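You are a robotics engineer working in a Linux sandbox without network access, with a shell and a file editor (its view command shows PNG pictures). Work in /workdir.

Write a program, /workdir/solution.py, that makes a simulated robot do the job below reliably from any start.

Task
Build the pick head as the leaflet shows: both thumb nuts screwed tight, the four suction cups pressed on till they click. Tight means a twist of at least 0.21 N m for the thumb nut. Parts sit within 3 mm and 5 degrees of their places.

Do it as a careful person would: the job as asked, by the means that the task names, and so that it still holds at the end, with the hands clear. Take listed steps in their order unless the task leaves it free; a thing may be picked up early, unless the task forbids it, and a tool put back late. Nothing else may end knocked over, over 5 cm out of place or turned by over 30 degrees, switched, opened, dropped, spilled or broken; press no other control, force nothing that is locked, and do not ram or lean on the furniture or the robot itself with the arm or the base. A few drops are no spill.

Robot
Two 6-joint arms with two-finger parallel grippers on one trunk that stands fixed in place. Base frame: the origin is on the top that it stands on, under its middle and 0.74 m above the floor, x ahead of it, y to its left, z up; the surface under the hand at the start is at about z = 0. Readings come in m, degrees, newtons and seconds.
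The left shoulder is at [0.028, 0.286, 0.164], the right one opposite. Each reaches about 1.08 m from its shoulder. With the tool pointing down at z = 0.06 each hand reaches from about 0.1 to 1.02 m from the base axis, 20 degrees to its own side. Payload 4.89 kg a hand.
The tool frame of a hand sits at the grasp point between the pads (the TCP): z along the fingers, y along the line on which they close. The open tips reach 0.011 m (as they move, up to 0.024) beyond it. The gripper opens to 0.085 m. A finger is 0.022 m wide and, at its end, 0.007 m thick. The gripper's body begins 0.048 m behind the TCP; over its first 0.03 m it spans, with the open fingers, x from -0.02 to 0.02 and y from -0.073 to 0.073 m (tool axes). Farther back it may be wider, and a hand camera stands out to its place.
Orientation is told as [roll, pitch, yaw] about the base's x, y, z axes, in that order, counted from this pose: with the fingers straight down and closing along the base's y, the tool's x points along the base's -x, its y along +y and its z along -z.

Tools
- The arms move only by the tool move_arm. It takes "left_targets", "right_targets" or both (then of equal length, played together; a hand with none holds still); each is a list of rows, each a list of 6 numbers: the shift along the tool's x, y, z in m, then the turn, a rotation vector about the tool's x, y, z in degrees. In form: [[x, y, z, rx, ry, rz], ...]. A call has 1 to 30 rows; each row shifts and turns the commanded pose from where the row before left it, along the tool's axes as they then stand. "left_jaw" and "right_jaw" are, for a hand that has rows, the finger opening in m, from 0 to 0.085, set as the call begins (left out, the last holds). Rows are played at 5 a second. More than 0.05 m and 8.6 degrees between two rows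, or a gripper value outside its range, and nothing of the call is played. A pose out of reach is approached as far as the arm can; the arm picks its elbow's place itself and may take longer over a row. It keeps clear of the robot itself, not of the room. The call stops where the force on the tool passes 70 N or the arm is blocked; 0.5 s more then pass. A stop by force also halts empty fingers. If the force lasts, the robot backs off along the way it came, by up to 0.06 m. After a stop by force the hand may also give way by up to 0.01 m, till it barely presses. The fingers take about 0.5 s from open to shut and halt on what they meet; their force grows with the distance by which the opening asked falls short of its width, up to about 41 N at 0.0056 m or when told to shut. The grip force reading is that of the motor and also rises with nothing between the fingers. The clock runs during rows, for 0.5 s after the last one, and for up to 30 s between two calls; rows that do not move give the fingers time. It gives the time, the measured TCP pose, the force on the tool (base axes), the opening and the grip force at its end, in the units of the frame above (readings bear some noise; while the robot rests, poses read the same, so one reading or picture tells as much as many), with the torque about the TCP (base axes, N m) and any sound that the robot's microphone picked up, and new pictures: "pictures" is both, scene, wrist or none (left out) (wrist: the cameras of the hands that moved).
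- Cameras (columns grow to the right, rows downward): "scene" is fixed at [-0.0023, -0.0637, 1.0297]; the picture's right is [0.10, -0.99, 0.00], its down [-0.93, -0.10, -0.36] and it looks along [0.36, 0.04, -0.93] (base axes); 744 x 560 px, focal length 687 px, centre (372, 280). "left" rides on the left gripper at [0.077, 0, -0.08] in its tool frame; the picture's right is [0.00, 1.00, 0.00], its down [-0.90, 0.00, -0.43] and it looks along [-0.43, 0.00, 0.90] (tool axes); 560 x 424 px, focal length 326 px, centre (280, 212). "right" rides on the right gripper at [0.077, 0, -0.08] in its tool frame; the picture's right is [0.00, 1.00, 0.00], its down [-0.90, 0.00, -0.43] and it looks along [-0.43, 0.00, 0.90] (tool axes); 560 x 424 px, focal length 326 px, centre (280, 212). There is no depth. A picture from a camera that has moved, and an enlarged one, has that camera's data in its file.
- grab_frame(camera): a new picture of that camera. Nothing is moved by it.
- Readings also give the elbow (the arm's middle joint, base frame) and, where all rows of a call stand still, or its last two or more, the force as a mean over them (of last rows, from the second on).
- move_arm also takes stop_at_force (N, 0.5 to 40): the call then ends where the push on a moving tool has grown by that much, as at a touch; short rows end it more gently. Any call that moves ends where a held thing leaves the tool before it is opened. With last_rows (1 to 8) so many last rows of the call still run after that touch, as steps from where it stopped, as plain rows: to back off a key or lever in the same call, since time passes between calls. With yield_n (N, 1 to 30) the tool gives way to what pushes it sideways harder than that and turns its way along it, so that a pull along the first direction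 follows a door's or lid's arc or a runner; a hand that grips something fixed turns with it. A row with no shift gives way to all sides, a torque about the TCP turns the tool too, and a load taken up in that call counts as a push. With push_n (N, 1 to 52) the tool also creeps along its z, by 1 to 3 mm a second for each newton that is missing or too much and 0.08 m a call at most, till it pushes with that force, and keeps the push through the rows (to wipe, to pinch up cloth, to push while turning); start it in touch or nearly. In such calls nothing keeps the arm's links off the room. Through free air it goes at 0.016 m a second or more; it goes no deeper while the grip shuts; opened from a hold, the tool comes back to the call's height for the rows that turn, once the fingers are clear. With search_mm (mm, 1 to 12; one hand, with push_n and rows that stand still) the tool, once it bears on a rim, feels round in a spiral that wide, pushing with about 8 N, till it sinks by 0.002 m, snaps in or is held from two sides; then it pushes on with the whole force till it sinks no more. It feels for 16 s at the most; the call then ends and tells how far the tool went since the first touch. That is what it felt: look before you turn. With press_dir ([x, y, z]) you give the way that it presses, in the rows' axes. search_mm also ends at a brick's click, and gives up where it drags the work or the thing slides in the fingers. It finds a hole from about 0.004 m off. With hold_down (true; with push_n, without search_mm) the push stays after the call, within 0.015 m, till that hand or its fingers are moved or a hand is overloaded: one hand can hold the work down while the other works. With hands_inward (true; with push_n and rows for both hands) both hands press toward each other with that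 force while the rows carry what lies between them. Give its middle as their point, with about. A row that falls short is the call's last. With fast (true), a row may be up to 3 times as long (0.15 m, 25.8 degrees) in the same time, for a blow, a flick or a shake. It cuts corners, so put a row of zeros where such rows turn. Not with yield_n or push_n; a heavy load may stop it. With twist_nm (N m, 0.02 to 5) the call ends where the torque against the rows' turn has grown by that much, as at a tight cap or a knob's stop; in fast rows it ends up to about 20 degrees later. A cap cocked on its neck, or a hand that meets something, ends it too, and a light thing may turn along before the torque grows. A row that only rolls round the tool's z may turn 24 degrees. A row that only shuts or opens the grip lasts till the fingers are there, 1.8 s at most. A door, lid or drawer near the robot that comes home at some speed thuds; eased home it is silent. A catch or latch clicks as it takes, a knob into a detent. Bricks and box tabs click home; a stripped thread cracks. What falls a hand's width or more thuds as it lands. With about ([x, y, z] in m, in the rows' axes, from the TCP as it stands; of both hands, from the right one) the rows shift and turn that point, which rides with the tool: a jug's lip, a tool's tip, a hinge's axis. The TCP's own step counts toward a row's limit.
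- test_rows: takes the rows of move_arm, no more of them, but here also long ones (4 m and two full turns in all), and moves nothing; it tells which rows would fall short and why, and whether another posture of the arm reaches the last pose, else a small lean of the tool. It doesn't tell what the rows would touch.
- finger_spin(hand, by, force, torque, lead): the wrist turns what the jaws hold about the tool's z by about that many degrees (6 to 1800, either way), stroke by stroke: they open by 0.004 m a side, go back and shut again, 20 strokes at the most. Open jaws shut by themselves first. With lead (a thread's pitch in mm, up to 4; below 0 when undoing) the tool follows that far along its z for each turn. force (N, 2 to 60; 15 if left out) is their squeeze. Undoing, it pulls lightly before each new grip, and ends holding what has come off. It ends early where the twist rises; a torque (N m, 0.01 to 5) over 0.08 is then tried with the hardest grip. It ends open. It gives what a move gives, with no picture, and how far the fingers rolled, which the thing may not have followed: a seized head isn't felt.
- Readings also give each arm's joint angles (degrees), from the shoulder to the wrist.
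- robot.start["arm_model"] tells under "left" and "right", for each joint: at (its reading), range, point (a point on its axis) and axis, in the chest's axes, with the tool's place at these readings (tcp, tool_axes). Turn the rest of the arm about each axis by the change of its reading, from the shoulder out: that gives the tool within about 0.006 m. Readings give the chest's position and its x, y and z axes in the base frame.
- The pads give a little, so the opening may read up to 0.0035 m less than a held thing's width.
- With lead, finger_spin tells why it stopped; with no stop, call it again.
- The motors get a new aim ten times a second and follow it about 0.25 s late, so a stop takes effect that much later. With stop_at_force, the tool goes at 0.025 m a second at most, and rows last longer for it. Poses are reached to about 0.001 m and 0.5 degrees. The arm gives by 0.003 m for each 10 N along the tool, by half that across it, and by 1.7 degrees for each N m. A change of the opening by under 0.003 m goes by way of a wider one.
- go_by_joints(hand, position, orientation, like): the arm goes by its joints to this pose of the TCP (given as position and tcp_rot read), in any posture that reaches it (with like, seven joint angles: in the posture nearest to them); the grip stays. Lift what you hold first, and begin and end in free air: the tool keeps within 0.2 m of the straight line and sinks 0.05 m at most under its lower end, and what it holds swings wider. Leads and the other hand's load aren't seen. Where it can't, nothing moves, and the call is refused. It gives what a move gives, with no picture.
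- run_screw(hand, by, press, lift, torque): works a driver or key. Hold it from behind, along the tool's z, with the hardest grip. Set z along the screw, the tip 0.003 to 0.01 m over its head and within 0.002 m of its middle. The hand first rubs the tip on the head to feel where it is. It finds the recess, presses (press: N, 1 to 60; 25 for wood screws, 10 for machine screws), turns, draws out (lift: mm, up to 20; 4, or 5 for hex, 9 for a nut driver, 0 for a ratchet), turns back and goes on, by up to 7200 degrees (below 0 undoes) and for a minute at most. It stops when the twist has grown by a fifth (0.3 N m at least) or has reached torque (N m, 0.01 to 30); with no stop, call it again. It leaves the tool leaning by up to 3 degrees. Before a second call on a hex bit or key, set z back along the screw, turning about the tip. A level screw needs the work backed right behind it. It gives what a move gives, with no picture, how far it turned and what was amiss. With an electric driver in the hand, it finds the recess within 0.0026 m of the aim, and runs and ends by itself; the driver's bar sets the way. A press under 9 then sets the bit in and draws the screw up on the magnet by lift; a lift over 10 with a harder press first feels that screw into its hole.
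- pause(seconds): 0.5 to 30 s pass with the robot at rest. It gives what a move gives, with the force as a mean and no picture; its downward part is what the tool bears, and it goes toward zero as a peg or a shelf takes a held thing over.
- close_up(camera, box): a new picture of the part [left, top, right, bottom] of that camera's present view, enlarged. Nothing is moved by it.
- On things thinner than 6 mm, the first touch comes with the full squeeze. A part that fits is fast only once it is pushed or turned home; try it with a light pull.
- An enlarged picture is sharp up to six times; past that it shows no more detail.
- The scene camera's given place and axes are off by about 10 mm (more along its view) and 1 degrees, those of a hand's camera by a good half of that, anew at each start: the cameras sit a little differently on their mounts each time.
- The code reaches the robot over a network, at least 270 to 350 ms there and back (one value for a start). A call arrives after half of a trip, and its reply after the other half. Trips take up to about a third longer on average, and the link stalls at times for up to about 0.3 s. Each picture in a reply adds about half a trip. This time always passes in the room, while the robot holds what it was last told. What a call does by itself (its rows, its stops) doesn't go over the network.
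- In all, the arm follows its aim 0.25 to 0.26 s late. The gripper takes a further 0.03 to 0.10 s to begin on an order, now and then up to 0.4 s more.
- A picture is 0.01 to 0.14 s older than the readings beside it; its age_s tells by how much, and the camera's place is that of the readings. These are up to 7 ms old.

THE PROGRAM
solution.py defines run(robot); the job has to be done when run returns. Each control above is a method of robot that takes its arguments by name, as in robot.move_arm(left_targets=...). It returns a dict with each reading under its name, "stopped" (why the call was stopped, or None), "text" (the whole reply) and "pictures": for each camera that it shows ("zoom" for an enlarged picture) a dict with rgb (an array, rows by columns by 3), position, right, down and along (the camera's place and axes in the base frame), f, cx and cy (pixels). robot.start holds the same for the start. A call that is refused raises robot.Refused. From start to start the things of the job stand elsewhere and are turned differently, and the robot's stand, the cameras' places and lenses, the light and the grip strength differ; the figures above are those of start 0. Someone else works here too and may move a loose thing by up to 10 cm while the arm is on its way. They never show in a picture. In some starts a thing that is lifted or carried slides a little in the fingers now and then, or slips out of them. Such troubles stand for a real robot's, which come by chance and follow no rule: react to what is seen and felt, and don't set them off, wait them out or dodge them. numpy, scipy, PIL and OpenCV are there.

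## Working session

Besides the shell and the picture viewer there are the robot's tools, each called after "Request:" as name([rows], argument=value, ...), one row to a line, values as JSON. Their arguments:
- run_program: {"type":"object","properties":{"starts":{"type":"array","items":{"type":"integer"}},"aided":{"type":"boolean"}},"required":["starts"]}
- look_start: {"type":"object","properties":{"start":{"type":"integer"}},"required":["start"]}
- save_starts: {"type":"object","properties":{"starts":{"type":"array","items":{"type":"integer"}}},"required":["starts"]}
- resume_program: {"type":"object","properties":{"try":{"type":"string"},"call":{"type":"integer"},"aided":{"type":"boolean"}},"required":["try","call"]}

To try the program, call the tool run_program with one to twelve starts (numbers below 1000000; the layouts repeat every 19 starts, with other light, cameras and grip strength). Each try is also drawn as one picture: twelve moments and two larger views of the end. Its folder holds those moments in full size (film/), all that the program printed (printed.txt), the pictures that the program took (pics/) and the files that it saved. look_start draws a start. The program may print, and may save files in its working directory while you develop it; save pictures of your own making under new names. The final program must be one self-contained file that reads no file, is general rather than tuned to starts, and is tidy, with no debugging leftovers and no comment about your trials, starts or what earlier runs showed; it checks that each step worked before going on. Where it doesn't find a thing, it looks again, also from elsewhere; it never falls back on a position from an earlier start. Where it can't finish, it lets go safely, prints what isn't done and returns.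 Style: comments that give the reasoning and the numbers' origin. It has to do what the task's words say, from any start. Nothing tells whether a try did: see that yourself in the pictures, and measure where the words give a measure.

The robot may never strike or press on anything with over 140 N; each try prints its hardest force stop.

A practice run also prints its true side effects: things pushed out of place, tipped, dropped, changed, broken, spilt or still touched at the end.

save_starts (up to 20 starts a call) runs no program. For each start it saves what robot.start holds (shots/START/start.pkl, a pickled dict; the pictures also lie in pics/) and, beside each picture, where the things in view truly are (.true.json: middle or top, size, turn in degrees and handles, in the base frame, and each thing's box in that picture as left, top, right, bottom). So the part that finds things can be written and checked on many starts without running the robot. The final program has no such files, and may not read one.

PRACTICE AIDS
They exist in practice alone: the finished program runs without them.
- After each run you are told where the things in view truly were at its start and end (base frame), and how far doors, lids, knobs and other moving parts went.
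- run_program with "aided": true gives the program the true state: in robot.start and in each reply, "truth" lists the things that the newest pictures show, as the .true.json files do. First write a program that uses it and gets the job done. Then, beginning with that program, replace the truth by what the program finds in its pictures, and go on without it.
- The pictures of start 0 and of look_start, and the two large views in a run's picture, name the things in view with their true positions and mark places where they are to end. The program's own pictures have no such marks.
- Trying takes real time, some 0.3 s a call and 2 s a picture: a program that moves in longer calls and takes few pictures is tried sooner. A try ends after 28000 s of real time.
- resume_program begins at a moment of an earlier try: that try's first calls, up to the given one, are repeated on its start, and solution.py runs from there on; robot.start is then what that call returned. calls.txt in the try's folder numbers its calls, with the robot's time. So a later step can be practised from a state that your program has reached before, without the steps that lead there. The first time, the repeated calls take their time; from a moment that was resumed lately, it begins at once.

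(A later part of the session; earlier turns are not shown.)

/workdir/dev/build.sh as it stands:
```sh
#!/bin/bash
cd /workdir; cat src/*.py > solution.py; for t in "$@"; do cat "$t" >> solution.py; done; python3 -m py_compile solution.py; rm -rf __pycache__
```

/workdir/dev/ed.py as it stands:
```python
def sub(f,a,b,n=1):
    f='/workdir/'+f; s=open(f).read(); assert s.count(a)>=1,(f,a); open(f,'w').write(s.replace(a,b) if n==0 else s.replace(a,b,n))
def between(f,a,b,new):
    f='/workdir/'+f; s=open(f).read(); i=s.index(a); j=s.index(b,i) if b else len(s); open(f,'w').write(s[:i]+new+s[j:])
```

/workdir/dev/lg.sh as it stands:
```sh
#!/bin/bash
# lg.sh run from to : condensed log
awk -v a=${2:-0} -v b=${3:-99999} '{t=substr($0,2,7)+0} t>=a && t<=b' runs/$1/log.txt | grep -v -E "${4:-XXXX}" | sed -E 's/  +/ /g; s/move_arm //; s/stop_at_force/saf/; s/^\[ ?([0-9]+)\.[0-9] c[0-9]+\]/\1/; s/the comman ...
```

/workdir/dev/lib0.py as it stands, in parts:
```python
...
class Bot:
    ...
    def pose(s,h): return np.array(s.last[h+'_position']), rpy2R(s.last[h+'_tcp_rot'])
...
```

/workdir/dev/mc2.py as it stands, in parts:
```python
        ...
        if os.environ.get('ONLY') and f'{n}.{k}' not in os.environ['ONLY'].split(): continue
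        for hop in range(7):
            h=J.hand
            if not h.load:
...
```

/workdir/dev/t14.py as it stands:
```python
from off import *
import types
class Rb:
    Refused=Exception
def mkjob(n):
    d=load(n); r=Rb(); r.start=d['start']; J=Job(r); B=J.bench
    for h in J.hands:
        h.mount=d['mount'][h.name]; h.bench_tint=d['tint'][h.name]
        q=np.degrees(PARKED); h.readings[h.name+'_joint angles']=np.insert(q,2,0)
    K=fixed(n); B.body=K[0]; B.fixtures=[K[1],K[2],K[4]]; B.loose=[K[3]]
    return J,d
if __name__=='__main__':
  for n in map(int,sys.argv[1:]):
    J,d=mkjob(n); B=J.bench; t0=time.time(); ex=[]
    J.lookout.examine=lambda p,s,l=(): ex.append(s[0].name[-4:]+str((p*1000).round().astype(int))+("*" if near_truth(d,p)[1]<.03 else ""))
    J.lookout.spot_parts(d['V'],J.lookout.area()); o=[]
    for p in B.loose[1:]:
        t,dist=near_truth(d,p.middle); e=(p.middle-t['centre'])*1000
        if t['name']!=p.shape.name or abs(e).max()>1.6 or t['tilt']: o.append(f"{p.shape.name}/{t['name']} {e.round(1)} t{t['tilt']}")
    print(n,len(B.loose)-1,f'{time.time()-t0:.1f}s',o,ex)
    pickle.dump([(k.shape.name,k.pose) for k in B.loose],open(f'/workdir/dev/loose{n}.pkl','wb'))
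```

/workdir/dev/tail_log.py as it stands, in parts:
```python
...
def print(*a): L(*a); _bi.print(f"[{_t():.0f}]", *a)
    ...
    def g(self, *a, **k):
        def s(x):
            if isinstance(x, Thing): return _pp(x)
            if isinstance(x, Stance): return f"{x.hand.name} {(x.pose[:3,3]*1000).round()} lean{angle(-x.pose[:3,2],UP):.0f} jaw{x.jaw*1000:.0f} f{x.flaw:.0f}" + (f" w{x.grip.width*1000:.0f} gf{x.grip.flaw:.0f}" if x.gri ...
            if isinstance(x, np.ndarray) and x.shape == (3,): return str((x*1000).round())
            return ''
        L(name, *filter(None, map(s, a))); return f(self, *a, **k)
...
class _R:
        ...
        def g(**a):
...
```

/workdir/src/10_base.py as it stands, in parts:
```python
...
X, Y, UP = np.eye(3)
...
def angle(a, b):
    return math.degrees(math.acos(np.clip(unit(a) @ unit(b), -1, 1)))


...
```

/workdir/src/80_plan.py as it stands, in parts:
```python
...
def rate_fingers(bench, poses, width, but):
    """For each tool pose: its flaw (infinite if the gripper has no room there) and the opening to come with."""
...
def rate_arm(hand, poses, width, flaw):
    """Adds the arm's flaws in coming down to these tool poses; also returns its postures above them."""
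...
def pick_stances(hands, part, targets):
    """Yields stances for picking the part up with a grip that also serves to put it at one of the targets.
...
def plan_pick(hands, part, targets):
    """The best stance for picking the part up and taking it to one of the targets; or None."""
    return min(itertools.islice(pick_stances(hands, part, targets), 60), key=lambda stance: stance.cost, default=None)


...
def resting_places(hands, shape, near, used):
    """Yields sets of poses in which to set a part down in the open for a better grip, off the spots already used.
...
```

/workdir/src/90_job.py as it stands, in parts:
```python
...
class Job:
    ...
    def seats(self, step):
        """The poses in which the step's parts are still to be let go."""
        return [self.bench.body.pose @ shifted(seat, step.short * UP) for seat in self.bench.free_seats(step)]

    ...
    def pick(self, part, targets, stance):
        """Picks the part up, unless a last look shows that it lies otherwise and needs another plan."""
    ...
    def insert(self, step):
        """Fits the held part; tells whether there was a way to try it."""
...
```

```bash
cd /workdir; sed -i 's/targets), 60)/targets), 99)/' src/80_plan.py; cd dev; (time (OMP_NUM_THREADS=1 timeout 570 python3 mc2.py 5 30 0 1 2 4 7 10 11 16 17 18 > /tmp/mcA.txt &  OMP_NUM_THREADS=1 timeout 570 python3 mc2.py 8 20 0 1 2 4 7 10 11 16 17 18 > /tmp/mcB.txt; wait)) 2>&1 | grep real; for f in A B; do echo $f; grep -E "<<<|>.*>.*>" /tmp/mc$f.txt | cut -c1-120; tail -1 /tmp/mc$f.txt | cut -c1-60; done
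```

```text
real	6m27.220s
A
0.12 stem 97.7 [218. 312.] hit rw8f24 >98@[201 159]f1 rw12f11 >98@[201  60]f1 rw12f11 >98@[459 160]f1 lw12f31 in9 2s 
2.29 stem 97.7 [65. 14.] hit rw58f213 gap5 BALK lw58f213 gap5 BALK rw58f253 gap5 BALK lw58f253 gap5 BALK rw58f293 gap5 B
4.11 bush 180.0 [89. 23.]  lw14f67 gap23 BALK rw14f68 gap23 BALK lw14f107 gap23 BALK rw14f108 gap23 BALK lw14f148 gap23 
4.16 bush 77.5 [233. 352.] hit NONE 1s <<<<<<
4.18 bush 77.5 [171. 383.]  NONE 1s <<<<<<
10.23 stem 97.7 [105.  -7.]  rw12f67 gap25 BALK lw12f67 gap25 BALK rw12f107 gap25 BALK lw12f107 gap25 BALK rw12f134 gap2
16.13 stem 97.7 [238. 356.] hit NONE 0s <<<<<<
16.16 stem 97.7 [177. 408.] hit NONE 0s <<<<<<
17.20  cup 86 [99. -5.]  lw18f64 gap20 BALK rw18f64 gap20 BALK lw18f105 gap20 BALK rw18f104 gap20 BALK lw18f144 gap20 BA
17.26 stem 97.7 [224. 416.] hit NONE 0s <<<<<<
17.28  cup 86 [101.  -5.]  lw18f54 gap23 BALK rw18f54 gap23 BALK rw18f83 gap22 BALK lw18f91 gap22 BALK rw18f113 gap23 BA
18.23 stem 97.7 [67. 66.]  rw58f66 gap23 BALK lw58f66 gap23 BALK lw12f104 gap16 BALK rw58f106 gap23 BALK lw58f109 gap23 
18.28  cup 86 [ 205. -502.]  rw18f94 gap22 BALK lw18f123 gap16 BALK rw18f123 gap19 BALK rw18f146 gap22 BALK lw18f163 gap
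0.96 300
B
0.20 stem 97.7 [257. 324.] hit NONE 0s <<<<<<
4.1 stem 97.7 [311. 422.] hit NONE 0s <<<<<<
4.8 bush 77.5 [136. 369.] hit NONE 1s <<<<<<
11.5 bush 0.0 [236. 430.] hit rw22f180 gap10 BALK rw22f220 gap10 BALK rw22f260 gap10 BALK rw22f300 gap10 BALK rw22f340 g
16.8 stem 97.7 [160. 370.] hit lw12f158 gap12 BALK lw12f198 gap12 BALK lw12f238 gap12 BALK lw12f278 gap12 BALK lw12f318 
16.17  cup 86 [109. -30.]  lw18f58 gap26 BALK rw18f97 gap18 BALK lw18f99 gap26 BALK lw18f100 gap18 BALK rw18f113 gap17 B
17.2 stem 97.7 [ 81. 298.]  rw58f139 gap13 BALK lw58f139 gap13 BALK rw58f179 gap13 BALK lw58f179 gap13 BALK lw58f209 gap
17.11  cup 86 [ 67. -29.]  lw18f193 gap7 BALK lw18f227 gap6 BALK lw18f256 gap7 BALK lw18f291 gap6 BALK lw18f319 gap7 BAL
18.2 stem 97.7 [38. 86.]  rw12f100 gap17 BALK rw12f140 gap17 BALK lw58f147 gap12 BALK rw58f151 gap12 BALK rw12f182 gap17
0.955 200
```

```bash
cd /workdir/dev; (ALL=1 ONLY="10.23 17.20 17.28 4.11" SRC=/workdir/dev/src_v26 OMP_NUM_THREADS=1 timeout 400 python3 mc2old.py 5 30 0 1 2 4 7 10 11 16 17 | cut -c1-200) & cat > /tmp/dbg.py <<'E'
s=open('/workdir/dev/mc2.py').read()
s=s.replace("        for hop in range(7):\n","""        J.spot=cur.middle
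        for on,T in [(0,J.seats(st)),*J.resting_places(cur.shape)]:
            t1=time.time(); S_=list(itertools.islice(pick_stances(J.hands,cur,T),600)); b=np.inf; o=[]
            for i,s in enumerate(S_):
                if s.flaw<b-3: b=s.flaw; o.append(f'{i}:f{s.flaw:.0f}g{s.grip.flaw:.0f}w{s.grip.width*1000:.0f}l{angle(-s.pose[:3,2],UP):.0f}')
            print(n,k,on,len(S_),*o,round(time.time()-t1,1))
        continue
        for hop in range(7):
""")
open('/workdir/dev/mc2d.py','w').write(s)
E
python3 /tmp/dbg.py; ONLY="10.23 17.20 17.28 4.11" OMP_NUM_THREADS=1 timeout 520 python3 mc2d.py 5 30 0 1 2 4 7 10 11 16 17 2>&1 | cut -c1-200 > /tmp/o.txt; wait; head -30 /tmp/o.txt
```

```text
4.11 bush 180.0 [89. 23.]  lw14f67 gap23 BALK rw14f68 gap23 BALK lw14f107 gap23 BALK rw14f108 gap23 BALK lw22f46 gap24 BALK rw14f49 gap26 BALK lw14f78 gap26 BALK 18s <<<<<<
10.23 stem 97.7 [105.  -7.]  rw12f86 gap21 BALK lw12f86 gap21 BALK lw58f45 gap30 >98@[ 200 -220]f1 lw12f33 in9 11s 
17.20  cup 86 [99. -5.]  lw18f36 gap27 gap25 BALK >86@[200  -1]f6 lw18f30 in11 3s 
17.28  cup 86 [101.  -5.]  lw18f35 gap27 gap27 >86@[381 -99]f1 lw18f23 in9 3s 
0.75 4
numpy/_core/fromnumeric.py:3860: RuntimeWarning: Mean of empty slice.
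  return _methods._mean(a, axis=axis, dtype=dtype,
numpy/_core/_methods.py:144: RuntimeWarning: invalid value encountered in scalar divide
  ret = ret.dtype.type(ret / rcount)
4 11 0 0 0.0
4 11 15 0 0.0
4 11 50 6 0:f71g27w14l45 4:f67g31w14l45 0.2
4 11 70 6 0:f71g27w14l45 4:f67g31w14l45 0.2
4 11 120 6 0:f102g27w14l45 1:f71g27w14l45 5:f67g31w14l45 0.3
4 11 170 38 0:f204g21w14l15 2:f183g21w14l15 6:f174g23w14l15 8:f159g18w22l30 10:f48g18w22l30 18:f39g22w14l30 2.3
10 23 0 14 0:f86g16w12l38 6:f67g19w12l53 0.4
10 23 50 45 0:f149g8w12l8 8:f135g12w12l8 12:f130g15w12l8 14:f119g15w12l8 16:f101g14w12l23 24:f83g16w12l38 39:f68g19w12l53 1.7
10 23 70 45 0:f149g8w12l8 8:f135g12w12l8 12:f130g15w12l8 14:f119g15w12l8 16:f101g14w12l23 24:f83g16w12l38 39:f68g19w12l53 2.0
10 23 120 43 0:f149g8w12l8 8:f135g12w12l8 12:f130g15w12l8 14:f119g15w12l8 16:f101g14w12l23 24:f83g16w12l38 1.6
17 20 0 0 0.1
17 20 15 0 0.0
17 20 50 8 0:f64g25w18l47 0.6
17 20 70 8 0:f64g25w18l47 0.6
17 20 120 8 0:f64g25w18l47 1.1
17 20 170 0 0.0
17 28 0 0 0.0
17 28 15 1 0:f201g17w18l56 0.1
17 28 50 8 0:f67g25w18l47 4:f64g26w18l47 6:f54g26w18l61 0.6
17 28 70 8 0:f67g25w18l47 4:f64g26w18l47 6:f54g26w18l61 0.7
17 28 120 8 0:f67g25w18l47 4:f64g26w18l47 6:f54g26w18l61 1.1
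17 28 170 0 0.0
nan 0
```

```bash
cd /workdir; python3 - <<'E'
import sys; sys.path.insert(0,'/workdir/dev')
from ed import *
between('src/80_plan.py','    least, alike = np.inf, 0.0','        at_goal, _ = rate_fingers','''    least, alike = np.inf, 0.0
    barred = np.zeros((len(options), len(sources)), bool)  # the sides from which no arm can come with a grip
    while bounds.min() + 3 < least:
        grip, sides = options[bounds.argmin()], barred[bounds.argmin()]
        # Grips of the same tilt are much alike: for the arm within 10 mm, and for the fingers
        # within 2.4 mm. Only the best dozen are worth telling apart more finely.
        apart, alike = abs(poses - grip.pose).max((1, 2)), min(alike + 0.0002, 0.0024)
        bounds[apart < alike] = np.inf
        at_source, jaw = rate_fingers(bench, sources @ grip.pose, grip.width, part)
        at_source[sides] = np.inf
        if grip.flaw + at_source.min() >= least:
            continue
        picks = [(hand, *rate_arm(hand, sources @ grip.pose, grip.width, at_source)) for hand in hands]
        barred[apart < 0.01] |= np.isfinite(at_source) & np.isinf([flaw for _, flaw, _ in picks]).all(0)
        picks = [pick for pick in picks if np.isfinite(pick[1].min())]
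        if not picks:
            continue
''')
E
cd dev; (time (OMP_NUM_THREADS=1 timeout 570 python3 mc2.py 5 30 0 1 2 4 7 10 11 16 17 18 > /tmp/mcA.txt &  OMP_NUM_THREADS=1 timeout 570 python3 mc2.py 8 20 0 1 2 4 7 10 11 16 17 18 > /tmp/mcB.txt; wait)) 2>&1 | grep real; for f in A B; do echo $f; grep -E "<<<|>.*>.*>" /tmp/mc$f.txt | sed -E 's/(BALK.{40}).*BALK/\1../' | cut -c1-130; tail -1 /tmp/mc$f.txt | cut -c1-60; done
```

```text
real	8m9.323s
A
0.12 stem 97.7 [218. 312.] hit rw8f24 >98@[201 159]f1 rw12f11 >98@[201  60]f1 rw12f11 >98@[459 160]f1 lw12f31 in9 4s 
2.29 stem 97.7 [65. 14.] hit rw58f213 gap5 BALK lw58f213 gap5 BALK rw58f253 gap5 BALK l.. 21s <<<<<<
4.11 bush 180.0 [89. 23.]  lw14f67 gap23 BALK rw14f68 gap23 BALK lw14f107 gap23 BALK .. 26s <<<<<<
16.13 stem 97.7 [238. 356.] hit NONE 0s <<<<<<
16.16 stem 97.7 [177. 408.] hit NONE 0s <<<<<<
18.23 stem 97.7 [67. 66.]  rw58f66 gap23 BALK lw58f66 gap23 BALK lw12f104 gap16 BALK .. 34s <<<<<<
18.28  cup 86 [ 205. -502.]  rw18f94 gap22 BALK lw18f123 gap16 BALK rw18f123 gap19 BALK.. 22s <<<<<<
0.98 300
B
0.20 stem 97.7 [257. 324.] hit NONE 0s <<<<<<
4.1 stem 97.7 [311. 422.] hit NONE 1s <<<<<<
4.8 bush 77.5 [136. 369.] hit rw27f154 gap10 BALK lw27f156 gap11 BALK rw27f183 gap11 BALK.. 50s <<<<<<
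16.8 stem 97.7 [160. 370.] hit lw12f158 gap12 BALK rw12f196 gap8 BALK lw12f198 gap12 BALK .. 9s <<<<<<
17.11  cup 86 [ 67. -29.]  lw18f193 gap7 BALK lw18f227 gap6 BALK lw18f256 gap7 BALK l.. 22s <<<<<<
18.2 stem 97.7 [38. 86.]  rw12f100 gap17 BALK lw12f129 gap16 BALK rw12f140 gap17 BALK.. 92s <<<<<<
0.97 200
```

```bash
cd /workdir; dev/build.sh dev/tail_log.py; awk 'length>120' src/*.py; cp -r src dev/src_v27; python3 -c "
L=[1,3,7,8,9,14,15,16,4,10,18,2]; print([19*(110+7*i)+l for i,l in enumerate(L)])"
```

```text
[2091, 2226, 2363, 2497, 2631, 2769, 2903, 3037, 3158, 3297, 3438, 3555]
```

Request:
run_program(starts=[2091,2226,2363,2497,2631,2769,2903,3037,3158,3297,3438,3555])

```text
start 2091: the program ran to its end; ended at 995 s after 380 calls; force stops 0; side effects: none; picture: runs/032_start2091/film.png
truly, at the start (base frame, m): guide bush middle [0.444, 0.158, 0.014], turned -66.0 degrees; nozzle stem middle [0.153, 0.097, 0.029], turned -98.0 degrees; guide bush middle [0.194, 0.041, 0.014], turned 53.0 degrees; nozzle stem middle [0.207, 0.167, 0.029], turned -49.0 degrees; guide bush middle [0.432, 0.247, 0.014], turned -104.0 degrees; guide bush middle [0.415, 0.344, 0.014], turned 32.0 degrees; nozzle stem middle [0.373, 0.112, 0.029], turned -22.0 degrees; keeper plate middle [0.426, -0.023, 0.018], turned -86.0 degrees; suction cup middle [0.357, 0.031, 0.009], turned -35.0 degrees; suction cup middle [0.483, -0.232, 0.009], turned -79.0 degrees; suction cup middle [0.343, -0.149, 0.009], turned -14.0 degrees; suction cup middle [0.126, -0.206, 0.019], turned 134.0 degrees; thumb nut middle [0.191, -0.296, 0.017], turned 14.0 degrees; thumb nut middle [0.524, -0.222, 0.007], turned -97.0 degrees; leaflet middle [0.583, 0.045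, 0.133], turned -92.0 degrees; plate rest middle [0.426, -0.023, 0.007], turned -86.0 degrees
truly, at the end (base frame, m): nozzle stem middle [0.278, -0.013, 0.049], turned -75.0 degrees; nozzle stem middle [0.279, 0.023, 0.049], turned -89.0 degrees; nozzle stem middle [0.278, -0.05, 0.049], turned -92.0 degrees; keeper plate middle [0.279, 0.004, 0.053], turned -90.0 degrees; suction cup middle [0.279, 0.058, 0.081], turned -43.0 degrees; suction cup middle [0.279, 0.023, 0.081], turned -117.0 degrees; suction cup middle [0.278, -0.05, 0.081], turned -27.0 degrees; suction cup middle [0.278, -0.013, 0.081], turned 112.0 degrees; thumb nut middle [0.279, 0.105, 0.064], turned 42.0 degrees; thumb nut middle [0.278, -0.095, 0.064], turned -37.0 degrees
[217] setback: the guide bush has left the fingers
[276] setback: the guide bush has left the fingers
[995] the pick head is built
[995] fitted 15 real 1430 cpu 28 calls 380

start 2226: the program ran to its end; ended at 978 s after 388 calls; force stops 0; side effects: none; picture: runs/032_start2226/film.png
truly, at the start (base frame, m): guide bush middle [0.277, 0.359, 0.014], turned 100.0 degrees; nozzle stem middle [0.407, 0.264, 0.029], turned -112.0 degrees; guide bush middle [0.213, 0.374, 0.014], turned 100.0 degrees; nozzle stem middle [0.284, 0.155, 0.036], turned 117.0 degrees; guide bush middle [0.189, 0.061, 0.014], turned -14.0 degrees; nozzle stem middle [0.177, 0.109, 0.029], turned -48.0 degrees; guide bush middle [0.443, -0.044, 0.014], turned -53.0 degrees; nozzle stem middle [0.347, -0.122, 0.029], turned 68.0 degrees; keeper plate middle [0.389, 0.085, 0.018], turned -87.0 degrees; suction cup middle [0.196, -0.031, 0.009], turned 34.0 degrees; suction cup middle [0.124, 0.009, 0.009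], turned 101.0 degrees; suction cup middle [0.384, -0.061, 0.009], turned 80.0 degrees; suction cup middle [0.171, -0.131, 0.009], turned -164.0 degrees; thumb nut middle [0.391, -0.111, 0.007], turned 90.0 degrees; thumb nut middle [0.156, -0.27, 0.007], turned 97.0 degrees; leaflet middle [0.59, 0.076, 0.133], turned -96.0 degrees
truly, at the end (base frame, m): nozzle stem middle [0.277, 0.024, 0.049], turned 88.0 degrees; nozzle stem middle [0.277, 0.06, 0.049], turned -45.0 degrees; keeper plate middle [0.278, 0.006, 0.053], turned -89.0 degrees; suction cup middle [0.278, -0.048, 0.081], turned 25.0 degrees; suction cup middle [0.277, 0.06, 0.081], turned 159.0 degrees; suction cup middle [0.278, -0.012, 0.081], turned 126.0 degrees; suction cup middle [0.277, 0.024, 0.081], turned -106.0 degrees; thumb nut middle [0.279, -0.094, 0.064], turned 43.0 degrees; thumb nut middle [0.277, 0.106, 0.064], turned -167.0 degrees
[415] setback: the keeper plate has left the fingers
[865] setback: a suction cup isn't where it was
[977] the pick head is built
[977] fitted 15 real 1386 cpu 44 calls 388

start 2363: the program ran to its end; ended at 1056 s after 369 calls; force stops 0; side effects: none; picture: runs/032_start2363/film.png
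truly, at the start (base frame, m): guide bush middle [0.211, 0.261, 0.014], turned 16.0 degrees; nozzle stem middle [0.172, 0.204, 0.029], turned -16.0 degrees; guide bush middle [0.229, 0.123, 0.014], turned -117.0 degrees; nozzle stem middle [0.381, 0.245, 0.029], turned 130.0 degrees; guide bush middle [0.336, 0.302, 0.014], turned 73.0 degrees; nozzle stem middle [0.453, 0.205, 0.029], turned 112.0 degrees; guide bush middle [0.354, 0.096, 0.014], turned -20.0 degrees; nozzle stem middle [0.378, 0.35, 0.029], turned -47.0 degrees; keeper plate middle [0.433, -0.063, 0.018], turned -94.0 degrees; suction cup middle [0.205, -0.131, 0.009], turned 170.0 degrees; suction cup middle [0.23, -0.413, 0.009], turned -72.0 degrees; suction cup middle [0.325, -0.42, 0.009], turned 105.0 degrees; suction cup middle [0.236, -0.314, 0.008], turned 101.0 degrees; thumb nut middle [0.391, -0.29, 0.007], turned -24.0 degrees; thumb nut middle [0.268, -0.366, 0.017], turned -83.0 degrees; leaflet middle [0.609, -0.127, 0.133], turned -93.0 degrees
truly, at the end (base frame, m): nozzle stem middle [0.278, 0.01, 0.049], turned -60.0 degrees; guide bush middle [0.278, -0.099, 0.032], turned -168.0 degrees; nozzle stem middle [0.278, -0.027, 0.049], turned 167.0 degrees; guide bush middle [0.278, 0.009, 0.032], turned 42.0 degrees; nozzle stem middle [0.278, -0.063, 0.049], turned 74.0 degrees; guide bush middle [0.278, -0.027, 0.032], turned -48.0 degrees; nozzle stem middle [0.278, -0.099, 0.049], turned -43.0 degrees; keeper plate middle [0.278, -0.044, 0.053], turned -90.0 degrees; suction cup middle [0.278, -0.099, 0.081], turned 151.0 degrees; suction cup middle [0.278, -0.027, 0.081], turned -1.0 degrees; suction cup middle [0.278, -0.063, 0.081], turned 61.0 degrees; suction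 cup middle [0.278, 0.01, 0.081], turned -126.0 degrees; thumb nut middle [0.278, -0.145, 0.064], turned 37.0 degrees
[1056] the pick head is built
[1056] fitted 15 real 1542 cpu 30 calls 369

start 2497: the program ran to its end; ended at 498 s after 225 calls; force stops 0; side effects: none; picture: runs/032_start2497/film.png
truly, at the start (base frame, m): guide bush middle [0.251, 0.396, 0.014], turned -94.0 degrees; nozzle stem middle [0.438, 0.399, 0.029], turned -41.0 degrees; guide bush middle [0.177, 0.241, 0.014], turned -73.0 degrees; nozzle stem middle [0.436, 0.291, 0.029], turned 28.0 degrees; guide bush middle [0.43, 0.233, 0.014], turned -45.0 degrees; nozzle stem middle [0.196, 0.006, 0.029], turned 174.0 degrees; guide bush middle [0.207, -0.14, 0.014], turned 30.0 degrees; nozzle stem middle [0.422, 0.106, 0.029], turned -60.0 degrees; keeper plate middle [0.424, -0.041, 0.018], turned -79.0 degrees; suction cup middle [0.175, -0.335, 0.009], turned 131.0 degrees; suction cup middle [0.256, -0.164, 0.019], turned -111.0 degrees; suction cup middle [0.142, -0.128, 0.009], turned 91.0 degrees; suction cup middle [0.391, -0.379, 0.009], turned -25.0 degrees; thumb nut middle [0.155, -0.241, 0.007], turned -139.0 degrees; thumb nut middle [0.449, -0.191, 0.007], turned 176.0 degrees; leaflet middle [0.612, 0.077, 0.133], turned -95.0 degrees
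truly, at the end (base frame, m): guide bush middle [0.142, 0.411, 0.009], turned -87.0 degrees; nozzle stem middle [0.438, 0.399, 0.029], turned -41.0 degrees; guide bush middle [0.28, 0.059, 0.032], turned -68.0 degrees; nozzle stem middle [0.436, 0.291, 0.029], turned 28.0 degrees; guide bush middle [0.28, 0.023, 0.032], turned -97.0 degrees; nozzle stem middle [0.196, 0.006, 0.029], turned 174.0 degrees; guide bush middle [0.28, -0.049, 0.032], turned 20.0 degrees; nozzle stem middle [0.422, 0.106, 0.029], turned -60.0 degrees; keeper plate middle [0.424, -0.041, 0.018], turned -79.0 degrees; suction cup middle [0.175, -0.335, 0.009], turned 131.0 degrees; suction cup middle [0.256, -0.164, 0.019], turned -111.0 degrees; suction cup middle [0.142, -0.128, 0.009], turned 91.0 degrees; suction cup middle [0.391, -0.379, 0.009], turned -25.0 degrees; thumb nut middle [0.155, -0.241, 0.007], turned -139.0 degrees; thumb nut middle [0.449, -0.191, 0.007], turned 176.0 degrees
[230] setback: the guide bush has left the fingers
[280] setback: the guide bush has left the fingers
[350] setback: there is no room to grip a guide bush
[423] setback: there is no room to grip a guide bush
[450] setback: there is no room to grip a guide bush
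[477] setback: there is no room to grip a guide bush
[492] stopped: GiveUp('there is no room to grip a guide bush')
[498] not done: 1 x guide bush to fit, 4 x nozzle stem to fit, 1 x keeper plate to fit, 2 x thumb nut to fit, 4 x suction cup to fit
[498] fitted 3 real 637 cpu 28 calls 225

start 2631: the program ran to its end; ended at 1075 s after 362 calls; force stops 0; side effects: none; picture: runs/032_start2631/film.png
truly, at the start (base frame, m): guide bush middle [0.393, 0.04, 0.014], turned -118.0 degrees; nozzle stem middle [0.443, -0.105, 0.029], turned -12.0 degrees; guide bush middle [0.356, 0.095, 0.014], turned 156.0 degrees; nozzle stem middle [0.414, -0.029, 0.029], turned -11.0 degrees; nozzle stem middle [0.379, -0.134, 0.029], turned 73.0 degrees; guide bush middle [0.177, -0.005, 0.014], turned 160.0 degrees; nozzle stem middle [0.319, -0.149, 0.029], turned 91.0 degrees; keeper plate middle [0.391, -0.296, 0.018], turned -82.0 degrees; suction cup middle [0.415, -0.547, 0.009], turned -44.0 degrees; suction cup middle [0.202, -0.617, 0.009], turned -153.0 degrees; suction cup middle [0.191, -0.533, 0.009], turned -39.0 degrees; suction cup middle [0.443, -0.446, 0.009], turned 86.0 degrees; thumb nut middle [0.127, -0.628, 0.007], turned -73.0 degrees; thumb nut middle [0.466, -0.628, 0.007], turned -4.0 degrees; red plug-in card middle [0.39, 0.178, 0.028], turned 0.0 degrees; nozzle rack middle [0.295, -0.05, 0.016], turned -90.0 degrees
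truly, at the end (base frame, m): guide bush middle [0.278, -0.241, 0.032], turned -76.0 degrees; nozzle stem middle [0.278, -0.276, 0.049], turned -31.0 degrees; guide bush middle [0.276, -0.349, 0.032], turned 159.0 degrees; nozzle stem middle [0.276, -0.349, 0.049], turned -47.0 degrees; guide bush middle [0.277, -0.313, 0.032], turned -132.0 degrees; nozzle stem middle [0.278, -0.241, 0.049], turned 55.0 degrees; guide bush middle [0.277, -0.276, 0.032], turned 107.0 degrees; nozzle stem middle [0.277, -0.313, 0.049], turned 38.0 degrees; keeper plate middle [0.277, -0.294, 0.053], turned -91.0 degrees; suction cup middle [0.276, -0.349, 0.081], turned -34.0 degrees; suction cup middle [0.278, -0.241, 0.081], turned 61.0 degrees; suction cup middle [0.277, -0.313, 0.081], turned 72.0 degrees; suction cup middle [0.278, -0.276, 0.081], turned 108.0 degrees; thumb nut middle [0.276, -0.395, 0.064], turned -95.0 degrees; thumb nut middle [0.278, -0.195, 0.064], turned 99.0 degrees
[256] setback: the fingers didn't get the guide bush
[1075] the pick head is built
[1075] fitted 15 real 1512 cpu 32 calls 362

start 2769: the program ran to its end; ended at 914 s after 335 calls; force stops 0; side effects: none; picture: runs/032_start2769/film.png
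truly, at the start (base frame, m): guide bush middle [0.285, 0.361, 0.014], turned -14.0 degrees; nozzle stem middle [0.42, 0.306, 0.029], turned -2.0 degrees; guide bush middle [0.38, 0.319, 0.014], turned -4.0 degrees; nozzle stem middle [0.131, -0.021, 0.029], turned 65.0 degrees; guide bush middle [0.359, -0.061, 0.014], turned 8.0 degrees; nozzle stem middle [0.376, 0.147, 0.029], turned 91.0 degrees; guide bush middle [0.404, 0.224, 0.014], turned -117.0 degrees; nozzle stem middle [0.181, 0.273, 0.029], turned -32.0 degrees; keeper plate middle [0.41, -0.063, 0.018], turned -95.0 degrees; suction cup middle [0.198, -0.343, 0.009], turned -178.0 degrees; suction cup middle [0.172, 0.016, 0.009], turned 22.0 degrees; suction cup middle [0.443, -0.218, 0.009], turned -30.0 degrees; suction cup middle [0.201, -0.07, 0.009], turned 135.0 degrees; thumb nut middle [0.114, 0.066, 0.007], turned 171.0 degrees; thumb nut middle [0.431, -0.297, 0.007], turned -34.0 degrees; leaflet middle [0.582, 0.056, 0.133], turned -96.0 degrees
truly, at the end (base frame, m): guide bush middle [0.278, -0.014, 0.032], turned 12.0 degrees; nozzle stem middle [0.278, -0.014, 0.049], turned 31.0 degrees; guide bush middle [0.279, 0.022, 0.032], turned -119.0 degrees; nozzle stem middle [0.278, -0.05, 0.049], turned 48.0 degrees; guide bush middle [0.278, -0.05, 0.032], turned 0.0 degrees; nozzle stem middle [0.279, 0.058, 0.049], turned 55.0 degrees; guide bush middle [0.279, 0.058, 0.032], turned -93.0 degrees; nozzle stem middle [0.279, 0.022, 0.049], turned -90.0 degrees; keeper plate middle [0.279, 0.004, 0.053], turned -90.0 degrees; suction cup middle [0.279, 0.058, 0.081], turned -156.0 degrees; suction cup middle [0.279, 0.022, 0.081], turned 29.0 degrees; suction cup middle [0.278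, -0.014, 0.081], turned 75.0 degrees; suction cup middle [0.278, -0.05, 0.081], turned 146.0 degrees; thumb nut middle [0.279, 0.104, 0.064], turned 144.0 degrees; thumb nut middle [0.278, -0.096, 0.064], turned -85.0 degrees
[914] the pick head is built
[914] fitted 15 real 1296 cpu 29 calls 335

start 2903: the program ran to its end; ended at 994 s after 351 calls; force stops 0; side effects: none; picture: runs/032_start2903/film.png
truly, at the start (base frame, m): guide bush middle [0.385, 0.149, 0.014], turned -99.0 degrees; nozzle stem middle [0.073, 0.162, 0.029], turned -10.0 degrees; guide bush middle [0.127, 0.206, 0.014], turned -145.0 degrees; nozzle stem middle [0.341, 0.148, 0.029], turned 65.0 degrees; guide bush middle [0.301, -0.031, 0.014], turned 10.0 degrees; guide bush middle [0.346, 0.279, 0.014], turned -159.0 degrees; nozzle stem middle [0.147, 0.012, 0.029], turned -80.0 degrees; keeper plate middle [0.35, 0.005, 0.018], turned -90.0 degrees; suction cup middle [0.315, -0.273, 0.009], turned -54.0 degrees; suction cup middle [0.349, -0.229, 0.009], turned -147.0 degrees; suction cup middle [0.411, -0.016, 0.009], turned 122.0 degrees; suction cup middle [0.179, -0.265, 0.019], turned -76.0 degrees; thumb nut middle [0.408, -0.119, 0.007], turned -73.0 degrees; thumb nut middle [0.2, -0.141, 0.017], turned -99.0 degrees; leaflet middle [0.554, -0.045, 0.133], turned -92.0 degrees; plate rest middle [0.35, 0.005, 0.007], turned -90.0 degrees
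truly, at the end (base frame, m): nozzle stem middle [0.228, -0.048, 0.049], turned 6.0 degrees; nozzle stem middle [0.228, 0.023, 0.049], turned 78.0 degrees; nozzle stem middle [0.228, -0.012, 0.049], turned 158.0 degrees; nozzle stem middle [0.227, 0.06, 0.049], turned -76.0 degrees; keeper plate middle [0.227, 0.006, 0.053], turned -89.0 degrees; suction cup middle [0.227, 0.06, 0.081], turned -108.0 degrees; suction cup middle [0.228, -0.048, 0.081], turned -140.0 degrees; suction cup middle [0.228, -0.012, 0.081], turned 117.0 degrees; suction cup middle [0.228, 0.023, 0.081], turned -105.0 degrees; thumb nut middle [0.226, 0.106, 0.064], turned -98.0 degrees; thumb nut middle [0.229, -0.094, 0.064], turned -105.0 degrees
[994] the pick head is built
[994] fitted 15 real 1383 cpu 27 calls 351

start 3037: the program ran to its end; ended at 964 s after 339 calls; force stops 0; side effects: none; picture: runs/032_start3037/film.png
truly, at the start (base frame, m): guide bush middle [0.389, 0.206, 0.014], turned 25.0 degrees; nozzle stem middle [0.15, 0.078, 0.029], turned 179.0 degrees; guide bush middle [0.401, 0.081, 0.014], turned -118.0 degrees; nozzle stem middle [0.163, 0.364, 0.029], turned 131.0 degrees; guide bush middle [0.327, 0.23, 0.014], turned 25.0 degrees; guide bush middle [0.125, 0.216, 0.014], turned -164.0 degrees; nozzle stem middle [0.227, 0.384, 0.029], turned 74.0 degrees; keeper plate middle [0.344, -0.033, 0.018], turned -86.0 degrees; suction cup middle [0.095, -0.096, 0.009], turned 101.0 degrees; suction cup middle [0.202, -0.157, 0.009], turned 158.0 degrees; suction cup middle [0.138, -0.202, 0.009], turned 115.0 degrees; suction cup middle [0.106, -0.026, 0.009], turned -123.0 degrees; thumb nut middle [0.028, -0.224, 0.007],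 turned -78.0 degrees; leaflet middle [0.562, 0.041, 0.133], turned -95.0 degrees; plate rest middle [0.344, -0.033, 0.007], turned -86.0 degrees; load board middle [0.24, 0.775, 0.022], turned -90.0 degrees
truly, at the end (base frame, m): nozzle stem middle [0.227, 0.059, 0.049], turned 165.0 degrees; nozzle stem middle [0.228, -0.049, 0.049], turned 152.0 degrees; nozzle stem middle [0.227, -0.013, 0.049], turned 11.0 degrees; nozzle stem middle [0.227, 0.023, 0.049], turned -118.0 degrees; keeper plate middle [0.227, 0.005, 0.053], turned -90.0 degrees; suction cup middle [0.227, 0.059, 0.081], turned 78.0 degrees; suction cup middle [0.228, -0.049, 0.081], turned -165.0 degrees; suction cup middle [0.227, -0.013, 0.081], turned 164.0 degrees; suction cup middle [0.227, 0.023, 0.081], turned 4.0 degrees; thumb nut middle [0.226, 0.106, 0.064], turned -129.0 degrees; thumb nut middle [0.228, -0.094, 0.064], turned 98.0 degrees
[964] the pick head is built
[964] fitted 15 real 1414 cpu 63 calls 339

start 3158: the program ran to its end; ended at 908 s after 348 calls; force stops 0; side effects: none; picture: runs/032_start3158/film.png
truly, at the start (base frame, m): nozzle stem middle [0.321, 0.206, 0.029], turned -152.0 degrees; guide bush middle [0.148, 0.012, 0.014], turned 131.0 degrees; nozzle stem middle [0.364, 0.297, 0.008], turned 121.0 degrees; guide bush middle [0.351, 0.247, 0.014], turned 104.0 degrees; nozzle stem middle [0.343, 0.402, 0.029], turned -180.0 degrees; nozzle stem middle [0.139, 0.101, 0.029], turned -26.0 degrees; keeper plate middle [0.369, 0.042, 0.018], turned -79.0 degrees; suction cup middle [0.11, -0.163, 0.009], turned -123.0 degrees; suction cup middle [0.145, -0.118, 0.009], turned 62.0 degrees; suction cup middle [0.314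, -0.108, 0.009], turned 128.0 degrees; suction cup middle [0.371, -0.15, 0.009], turned -63.0 degrees; thumb nut middle [0.065, -0.278, 0.007], turned 41.0 degrees; thumb nut middle [0.117, -0.233, 0.007], turned -95.0 degrees; yellow plug-in card middle [0.34, 0.562, 0.028], turned 0.0 degrees; leaflet middle [0.554, 0.027, 0.133], turned -89.0 degrees; red plug-in card middle [0.34, 0.478, 0.028], turned 0.0 degrees
truly, at the end (base frame, m): nozzle stem middle [0.23, 0.024, 0.049], turned -155.0 degrees; nozzle stem middle [0.229, -0.012, 0.049], turned 1.0 degrees; nozzle stem middle [0.23, 0.06, 0.049], turned -31.0 degrees; keeper plate middle [0.23, 0.006, 0.053], turned -90.0 degrees; suction cup middle [0.23, 0.06, 0.081], turned -115.0 degrees; suction cup middle [0.229, -0.012, 0.081], turned 101.0 degrees; suction cup middle [0.229, -0.048, 0.081], turned 145.0 degrees; suction cup middle [0.23, 0.024, 0.081], turned -30.0 degrees; thumb nut middle [0.229, 0.106, 0.064], turned -17.0 degrees; thumb nut middle [0.229, -0.094, 0.064], turned -127.0 degrees
[230] setback: the fingers didn't get the guide bush
[908] the pick head is built
[908] fitted 15 real 1381 cpu 30 calls 348

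start 3297: the program ran to its end; ended at 931 s after 361 calls; force stops 0; side effects: none; picture: runs/032_start3297/film.png
truly, at the start (base frame, m): guide bush middle [0.369, 0.214, 0.014], turned -52.0 degrees; nozzle stem middle [0.48, 0.193, 0.029], turned -177.0 degrees; guide bush middle [0.399, 0.149, 0.014], turned 83.0 degrees; nozzle stem middle [0.142, 0.216, 0.029], turned 143.0 degrees; guide bush middle [0.22, 0.193, 0.014], turned 27.0 degrees; nozzle stem middle [0.352, 0.121, 0.008], turned 104.0 degrees; guide bush middle [0.453, 0.242, 0.014], turned -12.0 degrees; nozzle stem middle [0.203, -0.015, 0.029], turned -121.0 degrees; keeper plate middle [0.4, 0.005, 0.018], turned -90.0 degrees; suction cup middle [0.442, 0.0, 0.009], turned -115.0 degrees; suction cup middle [0.351, 0.063, 0.009], turned 176.0 degrees; suction cup middle [0.107, -0.14, 0.009], turned -9.0 degrees; suction cup middle [0.319, -0.395, 0.009], turned 81.0 degrees; thumb nut middle [0.396, -0.179, 0.007], turned 136.0 degrees; thumb nut middle [0.098, -0.083, 0.007], turned 66.0 degrees; leaflet middle [0.59, -0.059, 0.133], turned -96.0 degrees
truly, at the end (base frame, m): nozzle stem middle [0.278, -0.013, 0.049], turned 139.0 degrees; nozzle stem middle [0.277, 0.059, 0.049], turned 106.0 degrees; nozzle stem middle [0.278, -0.048, 0.049], turned 129.0 degrees; nozzle stem middle [0.278, 0.023, 0.049], turned -120.0 degrees; keeper plate middle [0.278, 0.005, 0.053], turned -90.0 degrees; suction cup middle [0.278, -0.013, 0.081], turned -122.0 degrees; suction cup middle [0.277, 0.059, 0.081], turned -179.0 degrees; suction cup middle [0.278, -0.048, 0.081], turned 44.0 degrees; suction cup middle [0.278, 0.023, 0.081], turned 101.0 degrees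; thumb nut middle [0.277, 0.105, 0.064], turned 134.0 degrees; thumb nut middle [0.278, -0.095, 0.064], turned 41.0 degrees
[385] setback: the nozzle stem didn't go in
[930] the pick head is built
[930] fitted 15 real 1406 cpu 31 calls 361

start 3438: the program ran to its end; ended at 1058 s after 395 calls; force stops 0; side effects: none; picture: runs/032_start3438/film.png
truly, at the start (base frame, m): guide bush middle [0.22, 0.115, 0.014], turned -166.0 degrees; nozzle stem middle [0.341, 0.361, 0.01], turned 34.0 degrees; guide bush middle [0.199, -0.054, 0.014], turned 113.0 degrees; nozzle stem middle [0.13, 0.096, 0.029], turned -105.0 degrees; guide bush middle [0.346, -0.101, 0.014], turned -68.0 degrees; nozzle stem middle [0.38, 0.153, 0.029], turned -78.0 degrees; guide bush middle [0.435, 0.196, 0.014], turned 123.0 degrees; nozzle stem middle [0.15, 0.288, 0.029], turned 53.0 degrees; keeper plate middle [0.434, -0.029, 0.018], turned -104.0 degrees; suction cup middle [0.147, -0.192, 0.009], turned 82.0 degrees; suction cup middle [0.157, -0.138, 0.009], turned 21.0 degrees; thumb nut middle [0.431, -0.223, 0.007], turned -58.0 degrees; thumb nut middle [0.373, -0.247, 0.007], turned -79.0 degrees; leaflet middle [0.616, -0.037, 0.133], turned -86.0 degrees; plate rest middle [0.434, -0.029, 0.007], turned -104.0 degrees; nozzle rack middle [0.303, 0.244, 0.016], turned -89.0 degrees
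truly, at the end (base frame, m): nozzle stem middle [0.277, -0.1, 0.049], turned 49.0 degrees; nozzle stem middle [0.278, 0.008, 0.049], turned -118.0 degrees; nozzle stem middle [0.277, -0.028, 0.049], turned -46.0 degrees; nozzle stem middle [0.277, -0.064, 0.049], turned -54.0 degrees; keeper plate middle [0.278, -0.046, 0.053], turned -91.0 degrees; suction cup middle [0.277, -0.064, 0.081], turned 116.0 degrees; suction cup middle [0.278, 0.008, 0.081], turned -40.0 degrees; suction cup middle [0.277, -0.1, 0.081], turned 15.0 degrees; suction cup middle [0.277, -0.028, 0.081], turned 139.0 degrees; thumb nut middle [0.278, 0.054, 0.064], turned -111.0 degrees; thumb nut middle [0.276, -0.146, 0.064], turned -118.0 degrees
[518] setback: the keeper plate didn't go in
[1036] setback: the right arm fell short
[1058] the pick head is built
[1058] fitted 15 real 1458 cpu 52 calls 395

start 3555: the program ran to its end; ended at 1292 s after 398 calls; force stops 0; side effects: none; picture: runs/032_start3555/film.png
truly, at the start (base frame, m): guide bush middle [0.379, 0.241, 0.014], turned 104.0 degrees; nozzle stem middle [0.086, 0.051, 0.029], turned 146.0 degrees; guide bush middle [0.206, 0.204, 0.014], turned 49.0 degrees; nozzle stem middle [0.141, 0.143, 0.029], turned -75.0 degrees; guide bush middle [0.216, 0.156, 0.014], turned -143.0 degrees; nozzle stem middle [0.193, 0.043, 0.029], turned 38.0 degrees; guide bush middle [0.388, 0.068, 0.014], turned -56.0 degrees; nozzle stem middle [0.452, 0.101, 0.029], turned -95.0 degrees; keeper plate middle [0.378, -0.082, 0.018], turned -100.0 degrees; suction cup middle [0.464, 0.031, 0.009], turned -176.0 degrees; suction cup middle [0.158, -0.172, 0.009], turned 177.0 degrees; suction cup middle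 [0.171, -0.26, 0.009], turned 12.0 degrees; suction cup middle [0.446, -0.237, 0.009], turned 19.0 degrees; thumb nut middle [0.512, -0.346, 0.007], turned -78.0 degrees; thumb nut middle [0.137, -0.303, 0.007], turned 1.0 degrees; leaflet middle [0.611, -0.025, 0.133], turned -92.0 degrees
truly, at the end (base frame, m): nozzle stem middle [0.275, -0.15, 0.049], turned 91.0 degrees; nozzle stem middle [0.275, -0.114, 0.049], turned -49.0 degrees; nozzle stem middle [0.277, -0.043, 0.049], turned -1.0 degrees; nozzle stem middle [0.277, -0.078, 0.049], turned -105.0 degrees; keeper plate middle [0.276, -0.096, 0.053], turned -91.0 degrees; suction cup middle [0.277, -0.043, 0.081], turned 165.0 degrees; suction cup middle [0.275, -0.15, 0.081], turned 167.0 degrees; suction cup middle [0.275, -0.114, 0.081], turned 30.0 degrees; suction cup middle [0.277, -0.078, 0.081], turned 38.0 degrees; thumb nut middle [0.278, 0.004, 0.064], turned 141.0 degrees; thumb nut middle [0.274, -0.196, 0.064], turned 16.0 degrees
[456] setback: the thumb nut has left the fingers
[747] setback: the nut didn't come tight
[1292] the pick head is built
[1292] fitted 15 real 1771 cpu 35 calls 398
```

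```bash
cd /workdir; W=175 dev/lg.sh 032_start2497 205 425 'track_body|spot |spot_parts|recover|recheck (plate|cup|nut|stem)| seat |insert' | head -42; echo; W=250 dev/lg.sh 032_start3555 520 830 'track_body|spot |saf| load |insert|recheck' | cut -c1-30,75-250 | head -24
```

```text
208 pick bush [250.7 395.6 13.4] t0.0 left [253. 392. 39.] lean15 jaw34 f7 w22 gf2
220 #19 _rck/recheck bush [250.9 395.8 13.4] t0.0 d[0.2 0.2] -0.0 L0.94 
223 l {'saf': 6} at [253.7 390.6 36.9] [0.0, -14.8, 127.3] op33.8 F[1.2, -0.9, 0.5] T-0.02
227 l {'left_jaw': 0.0} at [253.6 390.6 37. ] [0.0, -14.8, 127.3] op21.3 F[-0.6, 0.6, -0.2] T0.0
230 setback: the guide bush has left the fingers
232 review [248. 395. 79.]
244 examine [216. 363. 8.]
264 #20 search bush [213.3 364.5 13.4] t180.0 L0.96
264 pick bush [213.3 364.5 13.4] t180.0 left [210. 346. 36.] lean45 jaw26 f43 w14 gf27
270 #21 _rck/recheck bush [213.5 365. 13.4] t180.0 d[0.2 0.5] -0.0 L0.91 
272 l {'saf': 6} at [213.5 346.4 35.8] [0.2, -44.9, 91.8] op26.2 F[-0.8, -0.7, -0.8] T-0.01
276 l {'left_jaw': 0.0} at [213.5 346.4 35.8] [0.2, -44.9, 91.8] op13.9 F[-0.1, 0.1, -0.1] T-0.01
279 setback: the guide bush has left the fingers
281 review [213. 364. 77.]
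295 examine [244. 494. 28.]
304 #22 search bush [245.4 501.2 20.5] t10.1 L0.35
304 examine [286. 485. 28.]
313 #23 search bush [296.5 491. 16. ] t26.0 L0.22
313 examine [151. 416. 8.]
325 #24 search bush [142.3 411.2 9.4] t78.0 L0.70
325 examine [142. 411. 9.]
350 #25 search bush [142. 411.1 9.4] t78.0 L0.79
350 setback: there is no room to grip a guide bush
353 review [142. 411. 9.]
395 #26 review bush [141.8 411.3 9.4] t78.0 d[-0.2 0.2] -0.0 L0.59 
395 examine [142. 411. 9.]
423 #27 search bush [142.2 410.9 9.4] t78.0 L0.79
423 setback: there is no room to grip a guide bush

522 r {'right_jaw': 0.0} at [  F[0.4, -0.4, -0.6] T-0.01
533 r {'saf': 6} at [269.5 -5..4, 0.2] T0.0 stopped in row 3 (right hand): the force on the tool changed by as much as was asked; 
539 #65 seat nut [280.2 5.5 71
539 tighten nut [-100. 0. 71.]
545 r {'saf': 6} at [ 280.9 -1.0, -0.2] T-0.01
547 finger_spin r {'by': 1800,4.7 88.2] [-0.1, 0.2, -135.7] op42.0 F[0.1, -0.1, 0.5] T0.0 fingers rolled: 1050.0 strokes: 7
607 finger_spin r {'by': 1800,95.1 85.2] [0.4, 0.2, -136.1] op42.0 F[0.2, 0.0, 0.0] T0.0 fingers rolled: 1080.0 strokes: 7
676 finger_spin r {'by': 1800,95.5 84.4] [0.1, 0.7, 152.2] op42.9 F[-0.3, -0.1, 0.4] T0.01 fingers rolled: 477.0 strokes: 8 stopped: the twist at the wrist rose to the torque asked for
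747 #68 seat nut [ 278.1 -196.
747 setback: the nut didn't co
747 recover
750 review [ 281. -194. 71.]
765 spot_parts
765 tighten nut [-100. 0. 67.5
773 r {'saf': 6} at [ 277.3 -10, -0.4] T0.04
774 finger_spin r {'by': 1800,97.1 89.9] [0.2, 0.1, -123.9] op42.0 F[-0.3, -0.4, 0.3] T0.02 fingers rolled: 1040.0 strokes: 7
```

```bash
cd /workdir; cat > dev/st2.py <<'E'
# every natural slip: when after the grip, where, and where the part was found
import re,glob,math
import numpy as np
for f in sorted(glob.glob('/workdir/runs/*/log.txt')):
    L=open(f).read().split('\n'); 
    for i,l in enumerate(L):
        if 'has left the fingers' in l:
            j=max(k for k in range(i) if '] pick ' in L[k]); m=re.search(r'pick (\w+) \[(.*?)\] t([\d.]+)',L[j]); g=[k for k in range(j,i) if "_jaw': 0.0" in L[k]]
            if not g: continue
            at=[re.search(r'at \[(.*?)\]',L[k]) for k in range(j,i) if ' at [' in L[k]][-1][1]; at=np.array(at.split(),float)
            nx=[re.search(r'pick (\w+) \[(.*?)\] t([\d.]+)',x) for x in L[i:] if '] pick '+m[1] in x]
            fd=[re.search(r'(?:search|spot) '+m[1]+r' \[(.*?)\] t([\d.]+) L(0.[5-9]|1)',x) for x in L[i:i+25]]; fd=[x for x in fd if x]
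            p=np.array(fd[0][1].split(),float) if fd else None
            print(f.split('/')[-2],m[1],np.array(m[2].split(),float).round().astype(int),'dt',round(float(l[1:7])-float(L[g[0]][1:7]),1),'at',at.round().astype(int),'->',None if p is None else (p.round().astype(int),round(math.dist(p[:2],at[:2])),fd[0][2]))
E
python3 dev/st2.py | sed 's/array//; s/  */ /g'
```

```text
023_start45 plate [432 -63 18] dt 4.0 at [431 -64 97] -> None
023_start45 cup [ 230 -414 9] dt 5.4 at [ 328 -277 159] -> (([ 418, -330, 8]), 105, '86.0')
025_start25 plate [396 -46 19] dt 4.4 at [397 -46 34] -> None
025_start25 nut [ 414 -408 7] dt 7.8 at [360 -78 157] -> (([ 400, -153, 7]), 85, '0.0')
025_start31 nut [ 434 -346 7] dt 4.9 at [ 333 -220 152] -> (([ 418, -382, 7]), 183, '0.0')
026_start49 bush [198 293 14] dt 2.5 at [195 291 39] -> (([195, 290, 13]), 1, '0.0')
026_start83 bush [336 302 13] dt 2.4 at [335 301 38] -> (([330, 304, 9]), 6, '78.0')
027_start56 nut [ 371 -246 7] dt 2.5 at [ 370 -245 28] -> (([ 373, -178, 7]), 68, '0.0')
027_start56 cup [ 434 -555 9] dt 8.1 at [273 -73 165] -> (([ 449, -132, 9]), 186, '0.0')
029_start273 nut [ 268 -365 17] dt 8.1 at [278 55 155] -> (([325, -30, 12]), 96, '44.5')
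029_start415 bush [327 230 13] dt 2.4 at [328 230 38] -> (([388, 245, 14]), 62, '180.0')
029_start486 nut [153 52 7] dt 4.6 at [154 50 27] -> (([232, 104, 7]), 95, '0.0')
029_start699 bush [149 283 14] dt 2.4 at [149 283 37] -> (([132, 358, 9]), 77, '78.0')
031_start1304 plate [423 12 18] dt 2.5 at [424 13 32] -> None
031_start1607 bush [236 395 14] dt 5.5 at [322 291 131] -> (([298, 339, 13]), 53, '0.0')
031_start1607 nut [135 -84 7] dt 2.5 at [138 -82 26] -> (([ 91, -113, 7]), 56, '0.0')
031_start1708 bush [330 401 13] dt 2.8 at [332 395 39] -> (([314, 395, 9]), 18, '78.0')
031_start1910 stem [415 266 9] dt 8.4 at [299 12 188] -> (([153, -21, 9]), 150, '98.0')
031_start1910 stem [153 -21 9] dt 4.8 at [209 14 78] -> (([123, -37, 9]), 100, '98.0')
031_start1910 stem [123 -37 9] dt 2.5 at [147 -52 62] -> (([118, -36, 9]), 33, '98.0')
031_start1910 stem [118 -36 9] dt 18.4 at [278 9 96] -> (([346, -51, 9]), 91, '98.0')
032_start2091 bush [432 247 14] dt 2.4 at [431 248 38] -> (([436, 254, 13]), 7, '0.0')
032_start2091 bush [415 344 14] dt 2.5 at [414 344 37] -> (([420, 344, 13]), 6, '0.0')
032_start2226 plate [390 85 19] dt 4.0 at [390 83 97] -> None
032_start2497 bush [251 396 13] dt 2.5 at [254 391 37] -> (([216, 363, 13]), 47, '0.0')
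032_start2497 bush [213 364 13] dt 2.6 at [214 346 36] -> (([142, 411, 9]), 96, '78.0')
032_start3555 nut [ 511 -347 7] dt 3.6 at [ 511 -346 91] -> (([ 414, -374, 13]), 101, '90.0')
```

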